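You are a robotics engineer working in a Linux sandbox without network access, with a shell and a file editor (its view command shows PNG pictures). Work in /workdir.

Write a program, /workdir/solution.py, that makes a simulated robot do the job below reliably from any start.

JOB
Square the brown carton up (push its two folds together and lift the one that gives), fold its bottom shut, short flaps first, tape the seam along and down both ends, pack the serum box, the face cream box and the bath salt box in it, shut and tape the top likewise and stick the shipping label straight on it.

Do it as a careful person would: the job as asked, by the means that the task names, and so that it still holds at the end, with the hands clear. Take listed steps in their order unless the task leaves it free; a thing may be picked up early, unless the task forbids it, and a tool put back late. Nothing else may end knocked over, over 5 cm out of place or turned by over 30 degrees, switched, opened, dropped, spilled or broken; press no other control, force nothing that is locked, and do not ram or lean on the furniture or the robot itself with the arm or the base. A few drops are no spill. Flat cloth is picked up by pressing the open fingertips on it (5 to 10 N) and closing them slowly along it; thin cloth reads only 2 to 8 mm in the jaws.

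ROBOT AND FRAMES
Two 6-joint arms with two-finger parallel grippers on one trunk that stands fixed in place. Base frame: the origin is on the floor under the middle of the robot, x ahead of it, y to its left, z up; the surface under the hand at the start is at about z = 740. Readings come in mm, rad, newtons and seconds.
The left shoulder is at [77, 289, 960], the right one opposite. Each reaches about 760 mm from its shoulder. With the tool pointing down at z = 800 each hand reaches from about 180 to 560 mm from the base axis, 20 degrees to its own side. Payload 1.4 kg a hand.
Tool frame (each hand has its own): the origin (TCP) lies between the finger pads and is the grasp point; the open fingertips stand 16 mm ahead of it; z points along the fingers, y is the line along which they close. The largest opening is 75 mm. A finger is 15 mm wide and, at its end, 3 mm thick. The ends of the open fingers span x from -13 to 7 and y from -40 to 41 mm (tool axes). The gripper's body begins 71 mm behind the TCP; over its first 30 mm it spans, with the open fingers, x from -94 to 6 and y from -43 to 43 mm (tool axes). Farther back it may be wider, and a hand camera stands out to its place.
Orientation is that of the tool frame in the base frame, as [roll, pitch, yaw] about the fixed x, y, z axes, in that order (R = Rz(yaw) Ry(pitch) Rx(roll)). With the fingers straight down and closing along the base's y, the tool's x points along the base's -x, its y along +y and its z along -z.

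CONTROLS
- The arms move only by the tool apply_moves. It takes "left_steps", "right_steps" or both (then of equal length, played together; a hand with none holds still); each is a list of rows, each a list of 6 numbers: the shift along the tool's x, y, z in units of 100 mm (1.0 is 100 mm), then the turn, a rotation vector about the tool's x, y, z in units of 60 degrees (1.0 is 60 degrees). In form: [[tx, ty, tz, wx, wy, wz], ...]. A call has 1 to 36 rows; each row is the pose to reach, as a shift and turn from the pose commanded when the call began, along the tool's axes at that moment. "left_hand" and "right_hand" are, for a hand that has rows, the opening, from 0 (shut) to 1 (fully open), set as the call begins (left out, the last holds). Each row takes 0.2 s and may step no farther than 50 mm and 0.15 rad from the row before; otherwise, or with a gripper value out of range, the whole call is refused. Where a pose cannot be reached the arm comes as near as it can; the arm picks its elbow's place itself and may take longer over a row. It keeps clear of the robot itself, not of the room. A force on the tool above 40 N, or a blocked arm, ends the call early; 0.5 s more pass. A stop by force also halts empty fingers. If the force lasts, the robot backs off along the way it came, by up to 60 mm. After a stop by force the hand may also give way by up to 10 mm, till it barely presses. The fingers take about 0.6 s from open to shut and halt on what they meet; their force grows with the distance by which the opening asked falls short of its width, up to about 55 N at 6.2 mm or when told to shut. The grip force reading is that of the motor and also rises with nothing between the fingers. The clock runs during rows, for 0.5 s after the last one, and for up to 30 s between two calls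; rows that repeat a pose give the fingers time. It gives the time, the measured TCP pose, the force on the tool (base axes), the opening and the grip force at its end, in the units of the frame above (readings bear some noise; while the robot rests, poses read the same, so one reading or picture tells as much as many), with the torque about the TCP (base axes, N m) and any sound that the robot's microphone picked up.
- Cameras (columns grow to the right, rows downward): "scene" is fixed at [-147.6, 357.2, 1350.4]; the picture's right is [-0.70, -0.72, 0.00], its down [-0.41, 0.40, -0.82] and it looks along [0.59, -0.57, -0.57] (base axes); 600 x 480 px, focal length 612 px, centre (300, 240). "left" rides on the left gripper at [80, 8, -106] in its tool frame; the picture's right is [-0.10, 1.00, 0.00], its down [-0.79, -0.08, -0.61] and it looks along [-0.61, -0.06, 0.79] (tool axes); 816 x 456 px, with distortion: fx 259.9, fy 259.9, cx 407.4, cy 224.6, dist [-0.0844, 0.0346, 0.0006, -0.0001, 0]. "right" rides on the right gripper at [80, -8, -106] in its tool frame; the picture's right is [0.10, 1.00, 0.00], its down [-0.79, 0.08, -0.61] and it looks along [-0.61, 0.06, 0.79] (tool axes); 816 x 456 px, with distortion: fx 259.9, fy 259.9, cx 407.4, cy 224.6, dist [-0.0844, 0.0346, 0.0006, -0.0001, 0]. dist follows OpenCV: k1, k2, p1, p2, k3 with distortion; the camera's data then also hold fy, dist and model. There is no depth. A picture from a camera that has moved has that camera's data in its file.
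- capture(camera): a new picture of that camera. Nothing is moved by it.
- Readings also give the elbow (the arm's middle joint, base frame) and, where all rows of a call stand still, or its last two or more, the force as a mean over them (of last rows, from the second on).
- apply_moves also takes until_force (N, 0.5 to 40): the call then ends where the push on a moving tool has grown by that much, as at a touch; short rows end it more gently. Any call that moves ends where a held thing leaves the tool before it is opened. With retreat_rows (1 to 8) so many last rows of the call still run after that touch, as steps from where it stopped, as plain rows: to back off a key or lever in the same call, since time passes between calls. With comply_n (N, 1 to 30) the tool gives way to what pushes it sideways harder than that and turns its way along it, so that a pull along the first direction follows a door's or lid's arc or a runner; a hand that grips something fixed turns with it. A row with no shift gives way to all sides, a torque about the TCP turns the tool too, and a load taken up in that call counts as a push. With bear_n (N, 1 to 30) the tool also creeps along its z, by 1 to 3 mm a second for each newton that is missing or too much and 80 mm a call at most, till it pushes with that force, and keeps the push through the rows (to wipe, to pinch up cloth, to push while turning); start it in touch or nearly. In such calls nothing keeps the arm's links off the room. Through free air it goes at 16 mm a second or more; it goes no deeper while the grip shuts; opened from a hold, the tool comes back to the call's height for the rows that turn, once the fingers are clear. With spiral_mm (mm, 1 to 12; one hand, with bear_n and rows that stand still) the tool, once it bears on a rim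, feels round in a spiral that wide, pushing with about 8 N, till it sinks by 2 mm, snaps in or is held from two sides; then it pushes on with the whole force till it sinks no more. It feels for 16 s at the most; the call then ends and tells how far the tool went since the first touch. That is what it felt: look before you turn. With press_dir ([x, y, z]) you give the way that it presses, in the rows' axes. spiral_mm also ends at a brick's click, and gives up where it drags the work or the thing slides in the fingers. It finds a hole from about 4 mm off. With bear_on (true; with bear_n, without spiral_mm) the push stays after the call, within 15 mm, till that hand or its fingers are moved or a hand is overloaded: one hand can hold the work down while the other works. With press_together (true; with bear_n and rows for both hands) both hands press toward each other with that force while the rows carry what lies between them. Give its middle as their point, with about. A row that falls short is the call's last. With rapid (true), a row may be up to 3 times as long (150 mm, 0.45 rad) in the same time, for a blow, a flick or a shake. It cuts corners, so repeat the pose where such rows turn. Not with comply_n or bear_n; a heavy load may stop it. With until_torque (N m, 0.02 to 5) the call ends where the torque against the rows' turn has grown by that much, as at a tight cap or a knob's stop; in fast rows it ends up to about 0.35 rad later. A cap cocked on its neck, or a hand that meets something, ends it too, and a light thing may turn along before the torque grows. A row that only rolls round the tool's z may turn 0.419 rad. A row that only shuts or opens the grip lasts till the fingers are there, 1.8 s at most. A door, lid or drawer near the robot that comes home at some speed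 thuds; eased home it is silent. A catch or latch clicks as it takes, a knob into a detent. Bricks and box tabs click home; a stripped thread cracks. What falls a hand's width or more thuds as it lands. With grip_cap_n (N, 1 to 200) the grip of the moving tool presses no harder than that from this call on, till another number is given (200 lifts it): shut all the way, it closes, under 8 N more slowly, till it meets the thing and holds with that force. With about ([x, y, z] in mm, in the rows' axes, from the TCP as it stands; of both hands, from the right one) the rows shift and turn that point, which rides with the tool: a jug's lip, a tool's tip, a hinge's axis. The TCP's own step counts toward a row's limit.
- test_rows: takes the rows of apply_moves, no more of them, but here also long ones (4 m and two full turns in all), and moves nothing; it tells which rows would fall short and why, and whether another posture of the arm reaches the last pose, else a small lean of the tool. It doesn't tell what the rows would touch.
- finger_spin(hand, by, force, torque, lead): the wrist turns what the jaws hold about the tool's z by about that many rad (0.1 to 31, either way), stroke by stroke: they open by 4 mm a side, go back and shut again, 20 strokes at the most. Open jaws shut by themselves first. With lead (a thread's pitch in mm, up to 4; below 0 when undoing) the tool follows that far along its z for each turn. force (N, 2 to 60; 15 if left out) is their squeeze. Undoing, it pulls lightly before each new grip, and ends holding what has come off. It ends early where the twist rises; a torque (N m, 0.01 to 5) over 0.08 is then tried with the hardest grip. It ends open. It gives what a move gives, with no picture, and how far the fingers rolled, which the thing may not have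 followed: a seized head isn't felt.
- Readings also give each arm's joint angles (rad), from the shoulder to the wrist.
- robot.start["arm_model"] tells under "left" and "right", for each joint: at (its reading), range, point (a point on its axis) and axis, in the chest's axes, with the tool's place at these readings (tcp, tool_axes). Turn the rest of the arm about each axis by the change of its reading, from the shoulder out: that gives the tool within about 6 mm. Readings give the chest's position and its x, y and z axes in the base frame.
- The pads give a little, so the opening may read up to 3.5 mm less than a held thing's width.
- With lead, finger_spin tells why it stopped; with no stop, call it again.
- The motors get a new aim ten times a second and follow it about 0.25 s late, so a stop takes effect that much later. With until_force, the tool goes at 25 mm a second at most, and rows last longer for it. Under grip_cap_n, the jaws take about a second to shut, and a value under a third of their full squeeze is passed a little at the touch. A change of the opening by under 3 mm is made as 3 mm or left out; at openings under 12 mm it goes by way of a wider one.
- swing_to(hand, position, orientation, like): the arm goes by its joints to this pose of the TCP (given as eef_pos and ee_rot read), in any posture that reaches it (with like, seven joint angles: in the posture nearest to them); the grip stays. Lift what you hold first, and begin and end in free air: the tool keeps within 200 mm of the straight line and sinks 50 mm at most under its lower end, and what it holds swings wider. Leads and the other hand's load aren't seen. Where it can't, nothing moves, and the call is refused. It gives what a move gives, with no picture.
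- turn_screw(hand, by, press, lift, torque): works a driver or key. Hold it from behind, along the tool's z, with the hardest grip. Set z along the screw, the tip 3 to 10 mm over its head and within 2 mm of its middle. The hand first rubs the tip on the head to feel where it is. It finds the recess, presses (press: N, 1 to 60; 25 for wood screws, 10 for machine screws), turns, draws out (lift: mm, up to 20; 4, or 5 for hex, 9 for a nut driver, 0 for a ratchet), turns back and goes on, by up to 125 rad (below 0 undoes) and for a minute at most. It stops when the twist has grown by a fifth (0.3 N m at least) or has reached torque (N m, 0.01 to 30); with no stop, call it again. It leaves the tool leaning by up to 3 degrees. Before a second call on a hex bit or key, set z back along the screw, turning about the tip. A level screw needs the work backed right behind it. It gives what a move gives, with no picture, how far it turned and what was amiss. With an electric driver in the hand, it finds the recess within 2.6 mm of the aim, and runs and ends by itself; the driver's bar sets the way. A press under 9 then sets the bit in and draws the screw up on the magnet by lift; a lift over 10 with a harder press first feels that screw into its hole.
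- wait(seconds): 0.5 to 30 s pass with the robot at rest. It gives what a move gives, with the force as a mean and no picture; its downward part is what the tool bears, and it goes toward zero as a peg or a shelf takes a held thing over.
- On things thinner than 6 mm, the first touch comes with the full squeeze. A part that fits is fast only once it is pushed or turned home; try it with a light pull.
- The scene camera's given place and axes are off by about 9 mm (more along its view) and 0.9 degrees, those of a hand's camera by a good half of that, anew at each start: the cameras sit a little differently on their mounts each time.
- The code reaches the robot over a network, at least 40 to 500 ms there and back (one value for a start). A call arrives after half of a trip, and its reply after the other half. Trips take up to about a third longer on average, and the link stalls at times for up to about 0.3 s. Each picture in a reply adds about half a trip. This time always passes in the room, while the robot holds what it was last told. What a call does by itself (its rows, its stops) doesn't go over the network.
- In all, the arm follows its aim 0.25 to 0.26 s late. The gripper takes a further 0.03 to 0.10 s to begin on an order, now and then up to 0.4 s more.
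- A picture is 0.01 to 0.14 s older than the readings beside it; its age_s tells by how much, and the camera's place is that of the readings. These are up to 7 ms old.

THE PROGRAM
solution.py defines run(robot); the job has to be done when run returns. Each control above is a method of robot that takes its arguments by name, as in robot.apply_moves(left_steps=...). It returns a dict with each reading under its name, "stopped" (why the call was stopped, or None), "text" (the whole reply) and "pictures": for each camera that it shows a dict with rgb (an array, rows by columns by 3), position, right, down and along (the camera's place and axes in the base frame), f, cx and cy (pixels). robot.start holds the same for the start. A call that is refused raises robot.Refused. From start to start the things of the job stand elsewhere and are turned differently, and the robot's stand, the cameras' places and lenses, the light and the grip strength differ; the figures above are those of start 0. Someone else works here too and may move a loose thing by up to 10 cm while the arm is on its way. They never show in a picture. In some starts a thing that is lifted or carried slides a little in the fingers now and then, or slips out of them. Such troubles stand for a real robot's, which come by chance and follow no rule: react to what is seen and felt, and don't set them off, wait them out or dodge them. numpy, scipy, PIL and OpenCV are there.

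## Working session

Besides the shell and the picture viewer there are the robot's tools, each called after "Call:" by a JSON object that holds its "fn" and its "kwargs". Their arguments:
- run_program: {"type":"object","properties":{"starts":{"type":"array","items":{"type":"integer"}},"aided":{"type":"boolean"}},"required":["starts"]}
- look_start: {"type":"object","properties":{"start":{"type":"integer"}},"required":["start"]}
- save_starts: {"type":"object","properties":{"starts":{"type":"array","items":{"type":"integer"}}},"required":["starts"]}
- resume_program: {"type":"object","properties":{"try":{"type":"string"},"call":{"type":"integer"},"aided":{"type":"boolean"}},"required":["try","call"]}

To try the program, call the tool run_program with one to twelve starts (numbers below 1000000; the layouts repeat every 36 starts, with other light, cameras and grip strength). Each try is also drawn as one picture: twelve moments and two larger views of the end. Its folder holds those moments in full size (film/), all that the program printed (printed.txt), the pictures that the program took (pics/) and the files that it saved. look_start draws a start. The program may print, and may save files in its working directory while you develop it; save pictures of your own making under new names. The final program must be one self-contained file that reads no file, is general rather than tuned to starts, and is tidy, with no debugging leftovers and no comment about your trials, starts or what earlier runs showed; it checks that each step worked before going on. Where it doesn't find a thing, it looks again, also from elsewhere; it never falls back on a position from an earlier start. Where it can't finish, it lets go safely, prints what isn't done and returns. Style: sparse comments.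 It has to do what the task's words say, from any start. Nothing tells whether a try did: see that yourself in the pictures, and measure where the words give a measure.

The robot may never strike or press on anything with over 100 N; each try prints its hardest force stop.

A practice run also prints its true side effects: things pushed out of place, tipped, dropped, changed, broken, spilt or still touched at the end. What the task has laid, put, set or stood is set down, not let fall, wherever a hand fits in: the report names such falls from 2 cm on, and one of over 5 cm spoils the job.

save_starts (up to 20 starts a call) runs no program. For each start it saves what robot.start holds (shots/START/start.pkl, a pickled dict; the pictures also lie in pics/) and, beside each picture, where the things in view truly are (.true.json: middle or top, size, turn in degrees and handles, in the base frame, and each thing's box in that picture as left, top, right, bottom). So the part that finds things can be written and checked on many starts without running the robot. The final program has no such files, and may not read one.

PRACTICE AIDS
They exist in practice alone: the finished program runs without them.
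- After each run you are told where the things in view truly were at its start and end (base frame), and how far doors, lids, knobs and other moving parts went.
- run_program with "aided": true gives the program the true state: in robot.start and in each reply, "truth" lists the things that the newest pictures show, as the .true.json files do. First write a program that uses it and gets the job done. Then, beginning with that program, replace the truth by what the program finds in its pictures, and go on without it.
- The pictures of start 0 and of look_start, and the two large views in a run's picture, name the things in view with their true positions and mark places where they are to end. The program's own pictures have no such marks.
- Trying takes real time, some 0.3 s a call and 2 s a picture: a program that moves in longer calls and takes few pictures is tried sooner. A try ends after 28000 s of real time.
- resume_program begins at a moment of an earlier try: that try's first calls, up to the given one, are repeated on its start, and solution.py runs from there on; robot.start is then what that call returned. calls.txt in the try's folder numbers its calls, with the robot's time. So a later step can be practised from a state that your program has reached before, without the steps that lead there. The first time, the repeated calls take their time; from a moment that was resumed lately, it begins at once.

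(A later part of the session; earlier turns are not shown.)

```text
truly, parts that move: brown carton left bottom flap turns from 90 (shut) to 0 (open) degrees: 0 at the start, 0 to 159.2 on the way, 89.7 at the end; brown carton front bottom flap turns from 90 (shut) to 0 (open) degrees: 0 at the start, -11.7 to 90.3 on the way, 90 at the end; brown carton left wall turns from 90 (shut) to 0 (open) degrees: 2 at the start, 2 to 135 on the way, 87.4 at the end; brown carton back bottom flap turns from 90 (shut) to 0 (open) degrees: 0 at the start, -20.1 to 90.3 on the way, 90 at the end; brown carton back wall turns from 90 (shut) to 0 (open) degrees: 178 at the start, 45 to 178 on the way, 92.6 at the end; brown carton left top flap turns from 90 (shut) to 0 (open) degrees: 0 at the start, -14.3 to 160.5 on the way, 90 at the end; brown carton front top flap turns from 90 (shut) to 0 (open) degrees: 0 at the start, -18.3 to 90.3 on the way, 90.3 at the end; brown carton back top flap turns from 90 (shut) to 0 (open) degrees: 0 at the start, -13.4 to 90.3 on the way, 90.2 at the end
done

start 183: the program ran to its end; ended at 896 s after 407 calls; force stops 0; side effects: none; picture: runs/115_start183/film.png
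truly, at the start (base frame, mm): brown carton middle [448.0, -308.0, 742.0], turned -5.0 degrees; serum box middle [369.0, 27.0, 759.0], turned 62.0 degrees; brown carton inside top [444.0, -352.0, 818.0], turned -5.0 degrees; face cream box middle [437.0, 141.0, 760.0], turned -103.0 degrees; bath salt box middle [490.0, 12.0, 756.0], turned -32.0 degrees; shipping label middle [622.0, 46.0, 815.0], turned -113.0 degrees; brown carton left top flap middle [421.0, -220.0, 748.0], turned to 0.0 degrees (shut 90.0, open 0.0); brown carton left wall middle [413.0, -305.0, 748.0], turned to 2.0 degrees (shut 90.0, open 0.0); brown carton front top flap middle [456.0, -219.0, 742.0], turned to 0.0 degrees (shut 90.0, open 0.0); brown carton left bottom flap middle [405.0, -389.0, 748.0], turned to 0.0 degrees (shut 90.0, open 0.0); brown carton front bottom flap middle [439.0, -396.0, 742.0], turned to 0.0 degrees (shut 90.0, open 0.0); brown carton back wall middle [597.0, -322.0, 751.0], turned to 178.0 degrees (shut 90.0, open 0.0); brown carton back top flap middle [605.0, -233.0, 751.0], turned to 0.0 degrees (shut 90.0, open 0.0); brown carton back bottom flap middle [589.0, -410.0, 751.0], turned to 0.0 degrees (shut 90.0, open 0.0); brown carton right top flap middle [640.0, -241.0, 744.0], turned to -0.0 degrees (shut 90.0, open 0.0)
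truly, at the end (base frame, mm): brown carton middle [537.0, -148.0, 792.0], turned -45.0 degrees; shipping label middle [508.0, -177.0, 845.0], turned -136.0 degrees; brown carton back top flap middle [460.0, -233.0, 843.0], turned to 90.2 degrees (shut 90.0, open 0.0); brown carton back wall middle [432.0, -260.0, 792.0], turned to 92.6 degrees (shut 90.0, open 0.0); brown carton right top flap middle [535.0, -258.0, 839.0], turned to 90.3 degrees (shut 90.0, open 0.0); brown carton left top flap middle [434.0, -150.0, 838.0], turned to 91.8 degrees (shut 90.0, open 0.0); brown carton front top flap middle [510.0, -175.0, 843.0], turned to 90.3 degrees (shut 90.0, open 0.0); brown carton back bottom flap middle [460.0, -233.0, 742.0], turned to 90.0 degrees (shut 90.0, open 0.0); brown carton left wall middle [406.0, -124.0, 792.0], turned to 87.4 degrees (shut 90.0, open 0.0); brown carton right wall middle [563.0, -284.0, 792.0], turned to 87.4 degrees (shut 90.0, open 0.0); red tape gun middle [527.0, -618.0, 769.0], turned 14.0 degrees
truly, parts that move: brown carton left top flap turns from 90 (shut) to 0 (open) degrees: 0 at the start, -14.9 to 165.5 on the way, 91.8 at the end; brown carton left wall turns from 90 (shut) to 0 (open) degrees: 2 at the start, 2 to 135 on the way, 87.4 at the end; brown carton front top flap turns from 90 (shut) to 0 (open) degrees: 0 at the start, -18.6 to 90.4 on the way, 90.3 at the end; brown carton left bottom flap turns from 90 (shut) to 0 (open) degrees: 0 at the start, 0 to 161.7 on the way, 89.7 at the end; brown carton front bottom flap turns from 90 (shut) to 0 (open) degrees: 0 at the start, -12.6 to 90.5 on the way, 90 at the end; brown carton back wall turns from 90 (shut) to 0 (open) degrees: 178 at the start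, 45 to 178 on the way, 92.6 at the end; brown carton back top flap turns from 90 (shut) to 0 (open) degrees: 0 at the start, -12.2 to 90.3 on the way, 90.2 at the end; brown carton back bottom flap turns from 90 (shut) to 0 (open) degrees: 0 at the start, -35.1 to 90.5 on the way, 90 at the end
starting over: the bath salt box has moved
done

start 184: the program ran to its end; ended at 893 s after 410 calls; force stops 0; side effects: none; picture: runs/115_start184/film.png
truly, at the start (base frame, mm): brown carton middle [407.0, -317.0, 742.0], turned -90.0 degrees; serum box middle [255.0, -20.0, 759.0], turned -150.0 degrees; brown carton inside top [362.0, -317.0, 818.0], turned -90.0 degrees; face cream box middle [351.0, 81.0, 760.0], turned -93.0 degrees; bath salt box middle [383.0, -69.0, 756.0], turned -45.0 degrees; shipping label middle [523.0, -61.0, 815.0], turned -92.0 degrees; brown carton left bottom flap middle [322.0, -282.0, 748.0], turned to 0.0 degrees (shut 90.0, open 0.0); brown carton front bottom flap middle [318.0, -317.0, 742.0], turned to 0.0 degrees (shut 90.0, open 0.0); brown carton back bottom flap middle [319.0, -467.0, 751.0], turned to 0.0 degrees (shut 90.0, open 0.0); brown carton left wall middle [407.0, -282.0, 748.0], turned to 2.0 degrees (shut 90.0, open 0.0); brown carton right bottom flap middle [323.0, -502.0, 744.0], turned to -0.0 degrees (shut 90.0, open 0.0); brown carton back wall middle [408.0, -467.0, 751.0], turned to 178.0 degrees (shut 90.0, open 0.0); face oil bottle middle [600.0, 455.0, 777.0], turned -90.0 degrees; brown carton left top flap middle [492.0, -282.0, 748.0], turned to 0.0 degrees (shut 90.0, open 0.0); brown carton right wall middle [408.0, -502.0, 744.0], turned to 2.0 degrees (shut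 90.0, open 0.0); pink pyjama shorts middle [621.0, 234.0, 781.0], its own corners (two of the hem, then the upper outer ends) [[577.0, 249.0, 745.0], [585.0, 138.0, 746.0], [698.0, 134.0, 745.0], [720.0, 263.0, 747.0]], the middle of its top edge [649.0, 168.0, 745.0], 17% lying open
truly, at the end (base frame, mm): brown carton middle [524.0, -221.0, 792.0], turned -50.0 degrees; shipping label middle [499.0, -248.0, 845.0], turned -139.0 degrees; brown carton back top flap middle [439.0, -299.0, 843.0], turned to 90.3 degrees (shut 90.0, open 0.0); brown carton back wall middle [410.0, -324.0, 792.0], turned to 92.1 degrees (shut 90.0, open 0.0); brown carton left top flap middle [420.0, -215.0, 839.0], turned to 90.3 degrees (shut 90.0, open 0.0); brown carton right top flap middle [514.0, -329.0, 838.0], turned to 92.1 degrees (shut 90.0, open 0.0); brown carton front top flap middle [495.0, -245.0, 843.0], turned to 90.3 degrees (shut 90.0, open 0.0); brown carton left wall middle [395.0, -187.0, 792.0], turned to 87.9 degrees (shut 90.0, open 0.0); brown carton right wall middle [540.0, -358.0, 792.0], turned to 87.9 degrees (shut 90.0, open 0.0); red tape gun middle [378.0, -633.0, 769.0], turned -29.0 degrees; face oil bottle middle [600.0, 455.0, 777.0], turned -90.0 degrees; wrapped face soap middle [595.0, 540.0, 759.0], turned -90.0 degrees; pink pyjama shorts middle [621.0, 234.0, 781.0], its own corners (two of the hem, then the upper outer ends) [[577.0, 249.0, 745.0], [585.0, 138.0, 746.0], [698.0, 134.0, 745.0], [720.0, 263.0, 747.0]], the middle of its top edge [649.0, 168.0, 745.0], 17% lying open; washing basket middle [625.0, 214.0, 780.0], turned -90.0 degrees; balm stick middle [600.0, 620.0, 767.0], turned -90.0 degrees; label feeder middle [549.0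, -62.0, 777.0], turned -92.0 degrees
truly, parts that move: brown carton left bottom flap turns from 90 (shut) to 0 (open) degrees: 0 at the start, -0.4 to 159.1 on the way, 89.7 at the end; brown carton front bottom flap turns from 90 (shut) to 0 (open) degrees: 0 at the start, -12.3 to 90.3 on the way, 90 at the end; brown carton back bottom flap turns from 90 (shut) to 0 (open) degrees: 0 at the start, -17.7 to 90.3 on the way, 90 at the end; brown carton left wall turns from 90 (shut) to 0 (open) degrees: 2 at the start, 2 to 135 on the way, 87.9 at the end; brown carton right bottom flap turns from 90 (shut) to 0 (open) degrees: -0 at the start, -0.1 to 163.4 on the way, 89.7 at the end; brown carton back wall turns from 90 (shut) to 0 (open) degrees: 178 at the start, 45 to 178 on the way, 92.1 at the end; brown carton left top flap turns from 90 (shut) to 0 (open) degrees: 0 at the start, -15.5 to 163.1 on the way, 90.3 at the end; brown carton right wall turns from 90 (shut) to 0 (open) degrees: 2 at the start, 2 to 135 on the way, 87.9 at the end
done

start 185: the program ran to its end; ended at 1263 s after 622 calls; force stops 6, the hardest at 40 N; side effects: none; picture: runs/115_start185/film.png
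truly, at the start (base frame, mm): brown carton middle [415.0, -123.0, 742.0], turned -110.0 degrees; serum box middle [307.0, 283.0, 759.0], turned 91.0 degrees; brown carton inside top [373.0, -107.0, 818.0], turned -110.0 degrees; face cream box middle [404.0, 290.0, 760.0], turned -84.0 degrees; bath salt box middle [451.0, 185.0, 756.0], turned -36.0 degrees; shipping label middle [602.0, 195.0, 815.0], turned -75.0 degrees; brown carton left bottom flap middle [348.0, -60.0, 748.0], turned to 0.0 degrees (shut 90.0, open 0.0); brown carton front bottom flap middle [332.0, -92.0, 742.0], turned to 0.0 degrees (shut 90.0, open 0.0); brown carton left wall middle [427.0, -90.0, 748.0], turned to 2.0 degrees (shut 90.0, open 0.0); brown carton back bottom flap middle [280.0, -233.0, 751.0], turned to 0.0 degrees (shut 90.0, open 0.0); brown carton back wall middle [363.0, -263.0, 751.0], turned to 178.0 degrees (shut 90.0, open 0.0); brown carton left top flap middle [507.0, -120.0, 748.0], turned to 0.0 degrees (shut 90.0, open 0.0); brown carton front top flap middle [499.0, -154.0, 742.0], turned to 0.0 degrees (shut 90.0, open 0.0); brown carton right wall middle [351.0, -297.0, 744.0], turned to 2.0 degrees (shut 90.0, open 0.0); brown carton back top flap middle [446.0, -294.0, 751.0], turned to 0.0 degrees (shut 90.0, open 0.0); label feeder middle [627.0, 202.0, 777.0], turned -75.0 degrees
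truly, at the end (base frame, mm): brown carton middle [564.0, -197.0, 792.0], turned -51.0 degrees; shipping label middle [602.0, 195.0, 815.0], turned -75.0 degrees; brown carton back top flap middle [478.0, -275.0, 843.0], turned to 90.3 degrees (shut 90.0, open 0.0); brown carton back wall middle [449.0, -299.0, 792.0], turned to 92.5 degrees (shut 90.0, open 0.0); red tape gun middle [415.0, -462.0, 769.0], turned -8.0 degrees; brown carton left top flap middle [461.0, -190.0, 839.0], turned to 90.0 degrees (shut 90.0, open 0.0); brown carton right top flap middle [551.0, -306.0, 839.0], turned to 90.0 degrees (shut 90.0, open 0.0); brown carton front top flap middle [534.0, -221.0, 843.0], turned to 90.2 degrees (shut 90.0, open 0.0); brown carton left wall middle [436.0, -161.0, 792.0], turned to 87.5 degrees (shut 90.0, open 0.0); brown carton right wall middle [577.0, -335.0, 792.0], turned to 87.5 degrees (shut 90.0, open 0.0); label feeder middle [627.0, 202.0, 777.0], turned -75.0 degrees; pink pyjama shorts middle [671.0, 434.0, 781.0], its own corners (two of the hem, then the upper outer ends) [[627.0, 449.0, 745.0], [635.0, 338.0, 746.0], [748.0, 334.0, 745.0], [770.0, 463.0, 747.0]], the middle of its top edge [699.0, 368.0, 745.0], 17% lying open; washing basket middle [675.0, 414.0, 780.0], turned -90.0 degrees
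truly, parts that move: brown carton left bottom flap turns from 90 (shut) to 0 (open) degrees: 0 at the start, 0 to 159.9 on the way, 89.7 at the end; brown carton front bottom flap turns from 90 (shut) to 0 (open) degrees: 0 at the start, -13.8 to 90.3 on the way, 90 at the end; brown carton left wall turns from 90 (shut) to 0 (open) degrees: 2 at the start, 2 to 135 on the way, 87.5 at the end; brown carton back bottom flap turns from 90 (shut) to 0 (open) degrees: 0 at the start, -22.2 to 90.3 on the way, 90 at the end; brown carton back wall turns from 90 (shut) to 0 (open) degrees: 178 at the start, 45 to 178 on the way, 92.5 at the end; brown carton left top flap turns from 90 (shut) to 0 (open) degrees: 0 at the start, -13.6 to 159.9 on the way, 90 at the end; brown carton front top flap turns from 90 (shut) to 0 (open) degrees: 0 at the start, -14.1 to 90.3 on the way, 90.2 at the end; brown carton right wall turns from 90 (shut) to 0 (open) degrees: 2 at the start, 2 to 135 on the way, 87.5 at the end
breaking off: stopped in row 2 (right hand): the held thing left the tool; the commanded pose is now the measured one
starting over: the bath salt box has moved
breaking off: stopped in row 15 (left hand): the force on the tool passed its limit at 40 N (the readings are from after the stop); the commanded pose is now the measured one
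breaking off: stopped in row 16 (left hand): the force on the tool passed its limit at 40 N (the readings are from after the stop); the commanded pose is now the measured one
breaking off: stopped in row 4 (left hand): the arm was blocked (hand on something outside); the commanded pose is now the measured one
breaking off: stopped in row 4 (left hand): the arm was blocked (hand on something outside); the commanded pose is now the measured one
breaking off: stopped in row 4 (right hand): the held thing left the tool; the commanded pose is now the measured one
breaking off: stopped in row 15 (left hand): the force on the tool passed its limit at 40 N (the readings are from after the stop); the commanded pose is now the measured one
taping its top failed: it did not work in several tries
not done: taping its top, sticking the label on

start 186: the program ran to its end; ended at 1075 s after 427 calls; force stops 0; side effects: none; picture: runs/115_start186/film.png
truly, at the start (base frame, mm): brown carton middle [420.0, -288.0, 742.0], turned -68.0 degrees; serum box middle [251.0, -30.0, 759.0], turned -71.0 degrees; brown carton inside top [378.0, -305.0, 818.0], turned -68.0 degrees; face cream box middle [363.0, 91.0, 760.0], turned -85.0 degrees; bath salt box middle [391.0, -33.0, 756.0], turned -39.0 degrees; shipping label middle [528.0, -22.0, 815.0], turned -90.0 degrees; brown carton left bottom flap middle [328.0, -287.0, 748.0], turned to 0.0 degrees (shut 90.0, open 0.0); brown carton front bottom flap middle [337.0, -321.0, 742.0], turned to 0.0 degrees (shut 90.0, open 0.0); brown carton left wall middle [407.0, -255.0, 748.0], turned to 2.0 degrees (shut 90.0, open 0.0); brown carton back bottom flap middle [393.0, -460.0, 751.0], turned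 to 0.0 degrees (shut 90.0, open 0.0); brown carton left top flap middle [486.0, -224.0, 748.0], turned to 0.0 degrees (shut 90.0, open 0.0); face oil bottle middle [600.0, 455.0, 777.0], turned -90.0 degrees; brown carton front top flap middle [502.0, -255.0, 742.0], turned to 0.0 degrees (shut 90.0, open 0.0); brown carton back wall middle [475.0, -427.0, 751.0], turned to 178.0 degrees (shut 90.0, open 0.0); pink pyjama shorts middle [621.0, 234.0, 781.0], its own corners (two of the hem, then the upper outer ends) [[577.0, 249.0, 745.0], [585.0, 138.0, 746.0], [698.0, 134.0, 745.0], [720.0, 263.0, 747.0]], the middle of its top edge [649.0, 168.0, 745.0], 17% lying open; wrapped face soap middle [595.0, 540.0, 759.0], turned -90.0 degrees
truly, at the end (base frame, mm): brown carton middle [524.0, -205.0, 792.0], turned -44.0 degrees; shipping label middle [502.0, -232.0, 845.0], turned -135.0 degrees; brown carton back top flap middle [448.0, -292.0, 843.0], turned to 90.3 degrees (shut 90.0, open 0.0); brown carton back wall middle [421.0, -319.0, 792.0], turned to 92.5 degrees (shut 90.0, open 0.0); brown carton left top flap middle [421.0, -209.0, 835.0], turned to 95.6 degrees (shut 90.0, open 0.0); brown carton front top flap middle [497.0, -232.0, 843.0], turned to 90.4 degrees (shut 90.0, open 0.0); brown carton left wall middle [393.0, -184.0, 792.0], turned to 87.5 degrees (shut 90.0, open 0.0); brown carton right wall middle [552.0, -340.0, 792.0], turned to 87.5 degrees (shut 90.0, open 0.0); red tape gun middle [425.0, -600.0, 769.0], turned -13.0 degrees; face oil bottle middle [600.0, 455.0, 777.0], turned -90.0 degrees; wrapped face soap middle [595.0, 540.0, 759.0], turned -90.0 degrees; pink pyjama shorts middle [621.0, 234.0, 781.0], its own corners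 (two of the hem, then the upper outer ends) [[577.0, 249.0, 745.0], [585.0, 138.0, 746.0], [698.0, 134.0, 745.0], [720.0, 263.0, 747.0]], the middle of its top edge [649.0, 168.0, 745.0], 17% lying open; washing basket middle [625.0, 214.0, 780.0], turned -90.0 degrees; balm stick middle [600.0, 620.0, 767.0], turned -90.0 degrees
truly, parts that move: brown carton left bottom flap turns from 90 (shut) to 0 (open) degrees: 0 at the start, -0.1 to 157 on the way, 89.7 at the end; brown carton front bottom flap turns from 90 (shut) to 0 (open) degrees: 0 at the start, -12.4 to 90.3 on the way, 90 at the end; brown carton left wall turns from 90 (shut) to 0 (open) degrees: 2 at the start, 2 to 135 on the way, 87.5 at the end; brown carton back bottom flap turns from 90 (shut) to 0 (open) degrees: 0 at the start, -32.3 to 90.3 on the way, 90 at the end; brown carton left top flap turns from 90 (shut) to 0 (open) degrees: 0 at the start, -15.1 to 160.9 on the way, 95.6 at the end; brown carton front top flap turns from 90 (shut) to 0 (open) degrees: 0 at the start, -15.2 to 90.5 on the way, 90.4 at the end; brown carton back wall turns from 90 (shut) to 0 (open) degrees: 178 at the start, 45 to 178 on the way, 92.5 at the end; brown carton back top flap turns from 90 (shut) to 0 (open) degrees: 0 at the start, -13.2 to 90.5 on the way, 90.3 at the end
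breaking off: the tape does not take
done

start 187: the program ran to its end; ended at 1166 s after 506 calls; force stops 0; side effects: none; picture: runs/115_start187/film.png
truly, at the start (base frame, mm): brown carton middle [531.0, -246.0, 742.0], turned -71.0 degrees; serum box middle [405.0, 57.0, 759.0], turned -108.0 degrees; brown carton inside top [489.0, -260.0, 818.0], turned -71.0 degrees; face cream box middle [517.0, 180.0, 760.0], turned -109.0 degrees; bath salt box middle [492.0, 28.0, 756.0], turned 101.0 degrees; shipping label middle [646.0, 42.0, 815.0], turned -61.0 degrees; brown carton left bottom flap middle [440.0, -240.0, 748.0], turned to 0.0 degrees (shut 90.0, open 0.0); brown carton front bottom flap middle [447.0, -275.0, 742.0], turned to 0.0 degrees (shut 90.0, open 0.0); brown carton left wall middle [520.0, -212.0, 748.0], turned to 2.0 degrees (shut 90.0, open 0.0); brown carton back bottom flap middle [497.0, -416.0, 751.0], turned to 0.0 degrees (shut 90.0, open 0.0); brown carton left top flap middle [600.0, -185.0, 748.0], turned to 0.0 degrees (shut 90.0, open 0.0); brown carton front top flap middle [615.0, -216.0, 742.0], turned to 0.0 degrees (shut 90.0, open 0.0); brown carton back wall middle [581.0, -387.0, 751.0], turned to 178.0 degrees (shut 90.0, open 0.0); brown carton back top flap middle [664.0, -358.0, 751.0], turned to 0.0 degrees (shut 90.0, open 0.0)
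truly, at the end (base frame, mm): brown carton middle [533.0, -150.0, 792.0], turned -46.0 degrees; shipping label middle [510.0, -180.0, 845.0], turned -135.0 degrees; brown carton back top flap middle [454.0, -235.0, 843.0], turned to 90.3 degrees (shut 90.0, open 0.0); brown carton back wall middle [426.0, -261.0, 792.0], turned to 92.6 degrees (shut 90.0, open 0.0); brown carton right top flap middle [529.0, -260.0, 838.0], turned to 92.3 degrees (shut 90.0, open 0.0); brown carton left top flap middle [430.0, -151.0, 839.0], turned to 90.0 degrees (shut 90.0, open 0.0); brown carton front top flap middle [505.0, -177.0, 843.0], turned to 90.3 degrees (shut 90.0, open 0.0); brown carton left wall middle [402.0, -125.0, 792.0], turned to 87.4 degrees (shut 90.0, open 0.0); brown carton right wall middle [557.0, -287.0, 792.0], turned to 87.4 degrees (shut 90.0, open 0.0); red tape gun middle [530.0, -621.0, 769.0], turned -6.0 degrees
truly, parts that move: brown carton left bottom flap turns from 90 (shut) to 0 (open) degrees: 0 at the start, 0 to 162.6 on the way, 89.7 at the end; brown carton front bottom flap turns from 90 (shut) to 0 (open) degrees: 0 at the start, -12.6 to 90.3 on the way, 90 at the end; brown carton left wall turns from 90 (shut) to 0 (open) degrees: 2 at the start, 2 to 135 on the way, 87.4 at the end; brown carton back bottom flap turns from 90 (shut) to 0 (open) degrees: 0 at the start, -30.2 to 90.3 on the way, 90 at the end; brown carton left top flap turns from 90 (shut) to 0 (open) degrees: 0 at the start, -15 to 160.8 on the way, 90 at the end; brown carton front top flap turns from 90 (shut) to 0 (open) degrees: 0 at the start, -15 to 90.3 on the way, 90.3 at the end; brown carton back wall turns from 90 (shut) to 0 (open) degrees: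 178 at the start, 45 to 178 on the way, 92.6 at the end; brown carton back top flap turns from 90 (shut) to 0 (open) degrees: 0 at the start, -12.9 to 90.4 on the way, 90.3 at the end
breaking off: the tape does not take
starting over: the bath salt box has moved
starting over: the bath salt box had to be slid
breaking off: stopped in row 3 (left hand): the held thing left the tool; the commanded pose is now the measured one
done

start 188: the program ran to its end; ended at 965 s after 471 calls; force stops 0; side effects: none; picture: runs/115_start188/film.png
truly, at the start (base frame, mm): serum box middle [376.0, 185.0, 759.0], turned 93.0 degrees; brown carton inside top [479.0, -79.0, 818.0], turned -115.0 degrees; face cream box middle [472.0, 286.0, 760.0], turned -77.0 degrees; bath salt box middle [501.0, 121.0, 756.0], turned 26.0 degrees; shipping label middle [617.0, 182.0, 815.0], turned -105.0 degrees; brown carton back bottom flap middle [375.0, -196.0, 751.0], turned to 0.0 degrees (shut 90.0, open 0.0); brown carton right bottom flap middle [363.0, -229.0, 744.0], turned to -0.0 degrees (shut 90.0, open 0.0); brown carton front bottom flap middle [439.0, -60.0, 742.0], turned to 0.0 degrees (shut 90.0, open 0.0); brown carton left bottom flap middle [458.0, -30.0, 748.0], turned to 0.0 degrees (shut 90.0, open 0.0); brown carton back wall middle [455.0, -234.0, 751.0], turned to 178.0 degrees (shut 90.0, open 0.0); brown carton left wall middle [535.0, -67.0, 748.0], turned to 2.0 degrees (shut 90.0, open 0.0); label feeder middle [642.0, 175.0, 777.0], turned -105.0 degrees; brown carton back top flap middle [535.0, -272.0, 751.0], turned to 0.0 degrees (shut 90.0, open 0.0); brown carton front top flap middle [600.0, -137.0, 742.0], turned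 to 0.0 degrees (shut 90.0, open 0.0); brown carton left top flap middle [611.0, -103.0, 748.0], turned to 0.0 degrees (shut 90.0, open 0.0)
truly, at the end (base frame, mm): brown carton middle [541.0, -152.0, 792.0], turned -44.0 degrees; shipping label middle [516.0, -181.0, 845.0], turned -134.0 degrees; brown carton back top flap middle [463.0, -238.0, 843.0], turned to 90.4 degrees (shut 90.0, open 0.0); brown carton back wall middle [437.0, -265.0, 792.0], turned to 91.9 degrees (shut 90.0, open 0.0); brown carton left top flap middle [436.0, -156.0, 835.0], turned to 96.8 degrees (shut 90.0, open 0.0); brown carton right top flap middle [541.0, -261.0, 836.0], turned to 94.5 degrees (shut 90.0, open 0.0); brown carton front top flap middle [514.0, -180.0, 843.0], turned to 90.4 degrees (shut 90.0, open 0.0); brown carton left wall middle [409.0, -131.0, 792.0], turned to 88.1 degrees (shut 90.0, open 0.0); brown carton right wall middle [569.0, -287.0, 792.0], turned to 88.1 degrees (shut 90.0, open 0.0); red tape gun middle [548.0, -506.0, 769.0], turned 19.0 degrees
truly, parts that move: brown carton back bottom flap turns from 90 (shut) to 0 (open) degrees: 0 at the start, -14.5 to 90.3 on the way, 90 at the end; brown carton right bottom flap turns from 90 (shut) to 0 (open) degrees: -0 at the start, -0 to 160.1 on the way, 89.7 at the end; brown carton front bottom flap turns from 90 (shut) to 0 (open) degrees: 0 at the start, -12.3 to 90.3 on the way, 90 at the end; brown carton left bottom flap turns from 90 (shut) to 0 (open) degrees: 0 at the start, 0 to 158.9 on the way, 89.7 at the end; brown carton back wall turns from 90 (shut) to 0 (open) degrees: 178 at the start, 45 to 178 on the way, 91.9 at the end; brown carton left wall turns from 90 (shut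) to 0 (open) degrees: 2 at the start, 2 to 135 on the way, 88.1 at the end; brown carton back top flap turns from 90 (shut) to 0 (open) degrees: 0 at the start, -16.2 to 90.5 on the way, 90.4 at the end; brown carton front top flap turns from 90 (shut) to 0 (open) degrees: 0 at the start, -14.4 to 90.4 on the way, 90.4 at the end
starting over: the carton has moved
done

start 189: the program ran to its end; ended at 933 s after 448 calls; force stops 0; side effects: none; picture: runs/115_start189/film.png
truly, at the start (base frame, mm): brown carton middle [519.0, -127.0, 742.0], turned -79.0 degrees; serum box middle [347.0, 236.0, 759.0], turned -84.0 degrees; brown carton inside top [475.0, -136.0, 818.0], turned -79.0 degrees; face cream box middle [484.0, 285.0, 760.0], turned -66.0 degrees; bath salt box middle [449.0, 165.0, 756.0], turned 58.0 degrees; shipping label middle [617.0, 127.0, 815.0], turned -56.0 degrees; brown carton left bottom flap middle [429.0, -109.0, 748.0], turned to 0.0 degrees (shut 90.0, open 0.0); brown carton front bottom flap middle [432.0, -144.0, 742.0], turned to 0.0 degrees (shut 90.0, open 0.0); brown carton left wall middle [512.0, -93.0, 748.0], turned to 2.0 degrees (shut 90.0, open 0.0); brown carton back bottom flap middle [460.0, -291.0, 751.0], turned to 0.0 degrees (shut 90.0, open 0.0); brown carton back wall middle [547.0, -274.0, 751.0], turned to 178.0 degrees (shut 90.0, open 0.0); brown carton left top flap middle [595.0, -76.0, 748.0], turned to 0.0 degrees (shut 90.0, open 0.0); brown carton front top flap middle [606.0, -110.0, 742.0], turned to 0.0 degrees (shut 90.0, open 0.0); brown carton back top flap middle [635.0, -257.0, 751.0], turned to 0.0 degrees (shut 90.0, open 0.0)
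truly, at the end (base frame, mm): brown carton middle [551.0, -191.0, 792.0], turned -45.0 degrees; shipping label middle [525.0, -226.0, 845.0], turned -135.0 degrees; brown carton back top flap middle [467.0, -271.0, 843.0], turned to 90.5 degrees (shut 90.0, open 0.0); brown carton back wall middle [440.0, -298.0, 792.0], turned to 89.5 degrees (shut 90.0, open 0.0); brown carton left top flap middle [444.0, -192.0, 836.0], turned to 94.8 degrees (shut 90.0, open 0.0); brown carton left wall middle [417.0, -165.0, 792.0], turned to 90.5 degrees (shut 90.0, open 0.0); brown carton front top flap middle [524.0, -218.0, 843.0], turned to 90.5 degrees (shut 90.0, open 0.0); red tape gun middle [517.0, -496.0, 769.0], turned 16.0 degrees
truly, parts that move: brown carton left bottom flap turns from 90 (shut) to 0 (open) degrees: 0 at the start, 0 to 160.6 on the way, 89.7 at the end; brown carton front bottom flap turns from 90 (shut) to 0 (open) degrees: 0 at the start, -12.2 to 90.5 on the way, 90 at the end; brown carton left wall turns from 90 (shut) to 0 (open) degrees: 2 at the start, 2 to 135 on the way, 90.5 at the end; brown carton back bottom flap turns from 90 (shut) to 0 (open) degrees: 0 at the start, -21.1 to 90.6 on the way, 90 at the end; brown carton back wall turns from 90 (shut) to 0 (open) degrees: 178 at the start, 45 to 178 on the way, 89.5 at the end; brown carton left top flap turns from 90 (shut) to 0 (open) degrees: 0 at the start, -15.1 to 161.1 on the way, 94.8 at the end; brown carton front top flap turns from 90 (shut) to 0 (open) degrees: 0 at the start, -17.9 to 90.5 on the way, 90.5 at the end; brown carton back top flap turns from 90 (shut) to 0 (open) degrees: 0 at the start, -14.7 to 90.6 on the way, 90.5 at the end
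done

start 190: the program ran to its end; ended at 901 s after 426 calls; force stops 0; side effects: none; picture: runs/115_start190/film.png
truly, at the start (base frame, mm): brown carton middle [453.0, -197.0, 742.0], turned -98.0 degrees; serum box middle [345.0, 73.0, 759.0], turned -90.0 degrees; brown carton inside top [408.0, -191.0, 818.0], turned -98.0 degrees; face cream box middle [453.0, 184.0, 760.0], turned -115.0 degrees; bath salt box middle [443.0, 27.0, 756.0], turned -52.0 degrees; shipping label middle [611.0, 118.0, 815.0], turned -79.0 degrees; brown carton front bottom flap middle [365.0, -184.0, 742.0], turned to 0.0 degrees (shut 90.0, open 0.0); brown carton back bottom flap middle [343.0, -333.0, 751.0], turned to 0.0 degrees (shut 90.0, open 0.0); brown carton left bottom flap middle [374.0, -150.0, 748.0], turned to 0.0 degrees (shut 90.0, open 0.0); brown carton right bottom flap middle [342.0, -368.0, 744.0], turned to -0.0 degrees (shut 90.0, open 0.0); brown carton left wall middle [458.0, -163.0, 748.0], turned to 2.0 degrees (shut 90.0, open 0.0); brown carton back wall middle [431.0, -346.0, 751.0], turned to 178.0 degrees (shut 90.0, open 0.0); brown carton left top flap middle [542.0, -175.0, 748.0], turned to 0.0 degrees (shut 90.0, open 0.0); brown carton front top flap middle [540.0, -210.0, 742.0], turned to 0.0 degrees (shut 90.0, open 0.0); brown carton back top flap middle [519.0, -359.0, 751.0], turned to 0.0 degrees (shut 90.0, open 0.0); face oil bottle middle [650.0, 555.0, 777.0], turned -90.0 degrees
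truly, at the end (base frame, mm): brown carton middle [534.0, -183.0, 792.0], turned -48.0 degrees; shipping label middle [509.0, -214.0, 845.0], turned -138.0 degrees; brown carton back top flap middle [453.0, -265.0, 843.0], turned to 90.2 degrees (shut 90.0, open 0.0); brown carton back wall middle [425.0, -290.0, 792.0], turned to 92.6 degrees (shut 90.0, open 0.0); brown carton left top flap middle [431.0, -181.0, 839.0], turned to 90.0 degrees (shut 90.0, open 0.0); brown carton right top flap middle [528.0, -292.0, 839.0], turned to 90.2 degrees (shut 90.0, open 0.0); brown carton front top flap middle [506.0, -208.0, 843.0], turned to 90.3 degrees (shut 90.0, open 0.0); brown carton left wall middle [404.0, -154.0, 792.0], turned to 87.4 degrees (shut 90.0, open 0.0); brown carton right wall middle [554.0, -320.0, 792.0], turned to 87.4 degrees (shut 90.0, open 0.0); red tape gun middle [475.0, -568.0, 769.0], turned 10.0 degrees; brown carton front bottom flap middle [506.0, -208.0, 742.0], turned to 90.0 degrees (shut 90.0, open 0.0); pink pyjama shorts middle [671.0, 334.0, 781.0], its own corners (two of the hem, then the upper outer ends) [[627.0, 349.0, 745.0], [635.0, 238.0, 746.0], [748.0, 234.0, 745.0], [770.0, 363.0, 747.0]], the middle of its top edge [699.0, 268.0, 745.0], 17% lying open; washing basket middle [675.0, 314.0, 780.0], turned -90.0 degrees; face oil bottle middle [650.0, 555.0, 777.0], turned -90.0 degrees
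truly, parts that move: brown carton front bottom flap turns from 90 (shut) to 0 (open) degrees: 0 at the start, -15.5 to 90.3 on the way, 90 at the end; brown carton back bottom flap turns from 90 (shut) to 0 (open) degrees: 0 at the start, -16.5 to 90.2 on the way, 90 at the end; brown carton left bottom flap turns from 90 (shut) to 0 (open) degrees: 0 at the start, 0 to 159.3 on the way, 89.7 at the end; brown carton right bottom flap turns from 90 (shut) to 0 (open) degrees: -0 at the start, -0 to 164.7 on the way, 89.7 at the end; brown carton left wall turns from 90 (shut) to 0 (open) degrees: 2 at the start, 2 to 135 on the way, 87.4 at the end; brown carton back wall turns from 90 (shut) to 0 (open) degrees: 178 at the start, 45 to 178 on the way, 92.6 at the end; brown carton left top flap turns from 90 (shut) to 0 (open) degrees: 0 at the start, -14.1 to 161.2 on the way, 90 at the end; brown carton front top flap turns from 90 (shut) to 0 (open) degrees: 0 at the start, -23 to 90.3 on the way, 90.3 at the end
done

start 191: the program ran to its end; ended at 1016 s after 417 calls; force stops 0; side effects: none; picture: runs/115_start191/film.png
truly, at the start (base frame, mm): brown carton middle [468.0, -340.0, 742.0], turned -116.0 degrees; serum box middle [324.0, 59.0, 759.0], turned 73.0 degrees; brown carton inside top [427.0, -321.0, 818.0], turned -116.0 degrees; face cream box middle [434.0, 89.0, 760.0], turned -93.0 degrees; bath salt box middle [380.0, -77.0, 756.0], turned 102.0 degrees; shipping label middle [607.0, -38.0, 815.0], turned -77.0 degrees; brown carton left bottom flap middle [406.0, -272.0, 748.0], turned to 0.0 degrees (shut 90.0, open 0.0); brown carton front bottom flap middle [387.0, -302.0, 742.0], turned to 0.0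 degrees (shut 90.0, open 0.0); brown carton back bottom flap middle [323.0, -437.0, 751.0], turned to 0.0 degrees (shut 90.0, open 0.0); brown carton left wall middle [483.0, -308.0, 748.0], turned to 2.0 degrees (shut 90.0, open 0.0); brown carton right bottom flap middle [311.0, -470.0, 744.0], turned to -0.0 degrees (shut 90.0, open 0.0); brown carton back wall middle [403.0, -475.0, 751.0], turned to 178.0 degrees (shut 90.0, open 0.0); brown carton right wall middle [388.0, -507.0, 744.0], turned to 2.0 degrees (shut 90.0, open 0.0); brown carton left top flap middle [559.0, -345.0, 748.0], turned to 0.0 degrees (shut 90.0, open 0.0); brown carton front top flap middle [548.0, -378.0, 742.0], turned to 0.0 degrees (shut 90.0, open 0.0); face oil bottle middle [650.0, 455.0, 777.0], turned -90.0 degrees
truly, at the end (base frame, mm): brown carton middle [540.0, -188.0, 792.0], turned -46.0 degrees; shipping label middle [520.0, -221.0, 845.0], turned -135.0 degrees; brown carton back top flap middle [460.0, -272.0, 843.0], turned to 90.3 degrees (shut 90.0, open 0.0); brown carton back wall middle [432.0, -298.0, 792.0], turned to 92.0 degrees (shut 90.0, open 0.0); brown carton left top flap middle [436.0, -189.0, 839.0], turned to 90.5 degrees (shut 90.0, open 0.0); brown carton right top flap middle [536.0, -297.0, 839.0], turned to 90.0 degrees (shut 90.0, open 0.0); brown carton front top flap middle [512.0, -215.0, 843.0], turned to 90.3 degrees (shut 90.0, open 0.0); brown carton left wall middle [409.0, -162.0, 792.0], turned to 88.0 degrees (shut 90.0, open 0.0); brown carton right wall middle [563.0, -324.0, 792.0], turned to 88.0 degrees (shut 90.0, open 0.0); face oil bottle middle [650.0, 455.0, 777.0], turned -90.0 degrees; red tape gun middle [481.0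, -687.0, 769.0], turned 19.0 degrees; wrapped face soap middle [645.0, 540.0, 759.0], turned -90.0 degrees; pink pyjama shorts middle [671.0, 234.0, 781.0], its own corners (two of the hem, then the upper outer ends) [[627.0, 249.0, 745.0], [635.0, 138.0, 746.0], [748.0, 134.0, 745.0], [770.0, 263.0, 747.0]], the middle of its top edge [699.0, 168.0, 745.0], 17% lying open
truly, parts that move: brown carton left bottom flap turns from 90 (shut) to 0 (open) degrees: 0 at the start, 0 to 158.3 on the way, 89.7 at the end; brown carton front bottom flap turns from 90 (shut) to 0 (open) degrees: 0 at the start, -14.1 to 90.3 on the way, 90 at the end; brown carton back bottom flap turns from 90 (shut) to 0 (open) degrees: 0 at the start, -27.7 to 90.3 on the way, 90 at the end; brown carton left wall turns from 90 (shut) to 0 (open) degrees: 2 at the start, 2 to 135 on the way, 88 at the end; brown carton right bottom flap turns from 90 (shut) to 0 (open) degrees: -0 at the start, -0 to 161.4 on the way, 89.7 at the end; brown carton back wall turns from 90 (shut) to 0 (open) degrees: 178 at the start, 45 to 178 on the way, 92 at the end; brown carton right wall turns from 90 (shut) to 0 (open) degrees: 2 at the start, 2 to 135 on the way, 88 at the end; brown carton left top flap turns from 90 (shut) to 0 (open) degrees: 0 at the start, -15.6 to 162.8 on the way, 90.5 at the end
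done
```

```bash
cd /workdir; ls lib w | head -120; ls runs/115_start185 runs/115_start185/pics | head -120; cat runs/115_start185/printed.txt
```

```text
lib:
__pycache__
a_geom.py
b2_cam.py
b3_find.py
b4_carton.py
b5_look.py
b_motion.py
c_flaps.py
d_tape.py
dev.py
f_turn.py
g_pack.py
h_square.py
i_label.py
j_job.py

w:
__pycache__
ba.pkl
ba.py
build.py
c.png
cal19.py
conf.pkl
crop.py
design.py
dry.py
dryA.txt
dryB.txt
dryall.sh
e1.py
e10.py
e11.py
e12.py
e13.py
e2.py
e3.py
e4.py
e5.py
e6.py
e7.py
e8.py
e9.py
ed.py
edgefit0.py
edges0.py
ends.py
exp_body.py
exp_cal.py
exp_label.py
exp_views.py
fg.py
fit.pkl
fit_left.pkl
fit_right.pkl
fiterr.py
fiterr2.py
fiterr3.py
flip1.py
flip2.py
gunreach.py
gunreach2.py
handv.py
kin0.py
last.sh
lat.py
lay.py
layout0.pkl
layout1.pkl
layout11.pkl
layout17.pkl
layout22.pkl
layout23.pkl
layout3.pkl
layout30.pkl
layout32.pkl
layout4.pkl
layout6.pkl
layout9.pkl
lg.sh
lload.py
lq.sh
mask_left.png
mask_right.png
mem.txt
memlog.sh
mont.py
mount.py
offs.py
overs.py
p1.py
p2.py
p3.py
place1.py
place2.py
place3.py
place4.py
place5.py
place6.py
relay.py
rolls.py
sfm.py
shears.py
showcl.py
sq.py
stiff.py
stiff2.py
stiff3.py
stub.py
t1.py
t4.py
t_170.py
t_35.py
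t_51.py
t_acc.py
t_acc2.py
t_along.py
t_arm.py
t_b2.py
runs/115_start185:
calls.txt
film
film.png
pics
printed.txt
solution.py

runs/115_start185/pics:
000_left.json
000_left.png
000_right.json
000_right.png
000_scene.json
000_scene.png
002_left.json
002_left.png
003_right.json
003_right.png
006_left.json
006_left.png
007_right.json
007_right.png
009_left.json
009_left.png
010_right.json
010_right.png
013_left.json
013_left.png
014_right.json
014_right.png
018_left.json
018_left.png
019_right.json
019_right.png
021_left.json
021_left.png
022_right.json
022_right.png
025_left.json
025_left.png
026_right.json
026_right.png
028_left.json
028_left.png
029_right.json
029_right.png
032_left.json
032_left.png
033_right.json
033_right.png
036_right.json
036_right.png
047_right.json
047_right.png
051_left.json
051_left.png
052_right.json
052_right.png
061_left.json
061_left.png
062_right.json
062_right.png
064_left.json
064_left.png
065_right.json
065_right.png
075_left.json
075_left.png
076_right.json
076_right.png
078_left.json
078_left.png
079_right.json
079_right.png
099_left.json
099_left.png
100_right.json
100_right.png
103_right.json
103_right.png
114_left.json
114_left.png
115_right.json
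115_right.png
119_left.json
119_left.png
120_right.json
120_right.png
130_left.json
130_left.png
131_right.json
131_right.png
134_left.json
134_left.png
135_right.json
135_right.png
144_left.json
144_left.png
145_right.json
145_right.png
147_left.json
147_left.png
158_left.json
158_left.png
159_right.json
159_right.png
161_left.json
161_left.png
173_left.json
173_left.png
174_right.json
174_right.png
176_right.json
176_right.png
182_left.json
182_left.png
185_left.json
185_left.png
211_right.json
breaking off: stopped in row 2 (right hand): the held thing left the tool; the commanded pose is now the measured one
starting over: the bath salt box has moved
breaking off: stopped in row 15 (left hand): the force on the tool passed its limit at 40 N (the readings are from after the stop); the commanded pose is now the measured one
breaking off: stopped in row 16 (left hand): the force on the tool passed its limit at 40 N (the readings are from after the stop); the commanded pose is now the measured one
breaking off: stopped in row 4 (left hand): the arm was blocked (hand on something outside); the commanded pose is now the measured one
breaking off: stopped in row 4 (left hand): the arm was blocked (hand on something outside); the commanded pose is now the measured one
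breaking off: stopped in row 4 (right hand): the held thing left the tool; the commanded pose is now the measured one
breaking off: stopped in row 15 (left hand): the force on the tool passed its limit at 40 N (the readings are from after the stop); the commanded pose is now the measured one
taping its top failed: it did not work in several tries
not done: taping its top, sticking the label on
```

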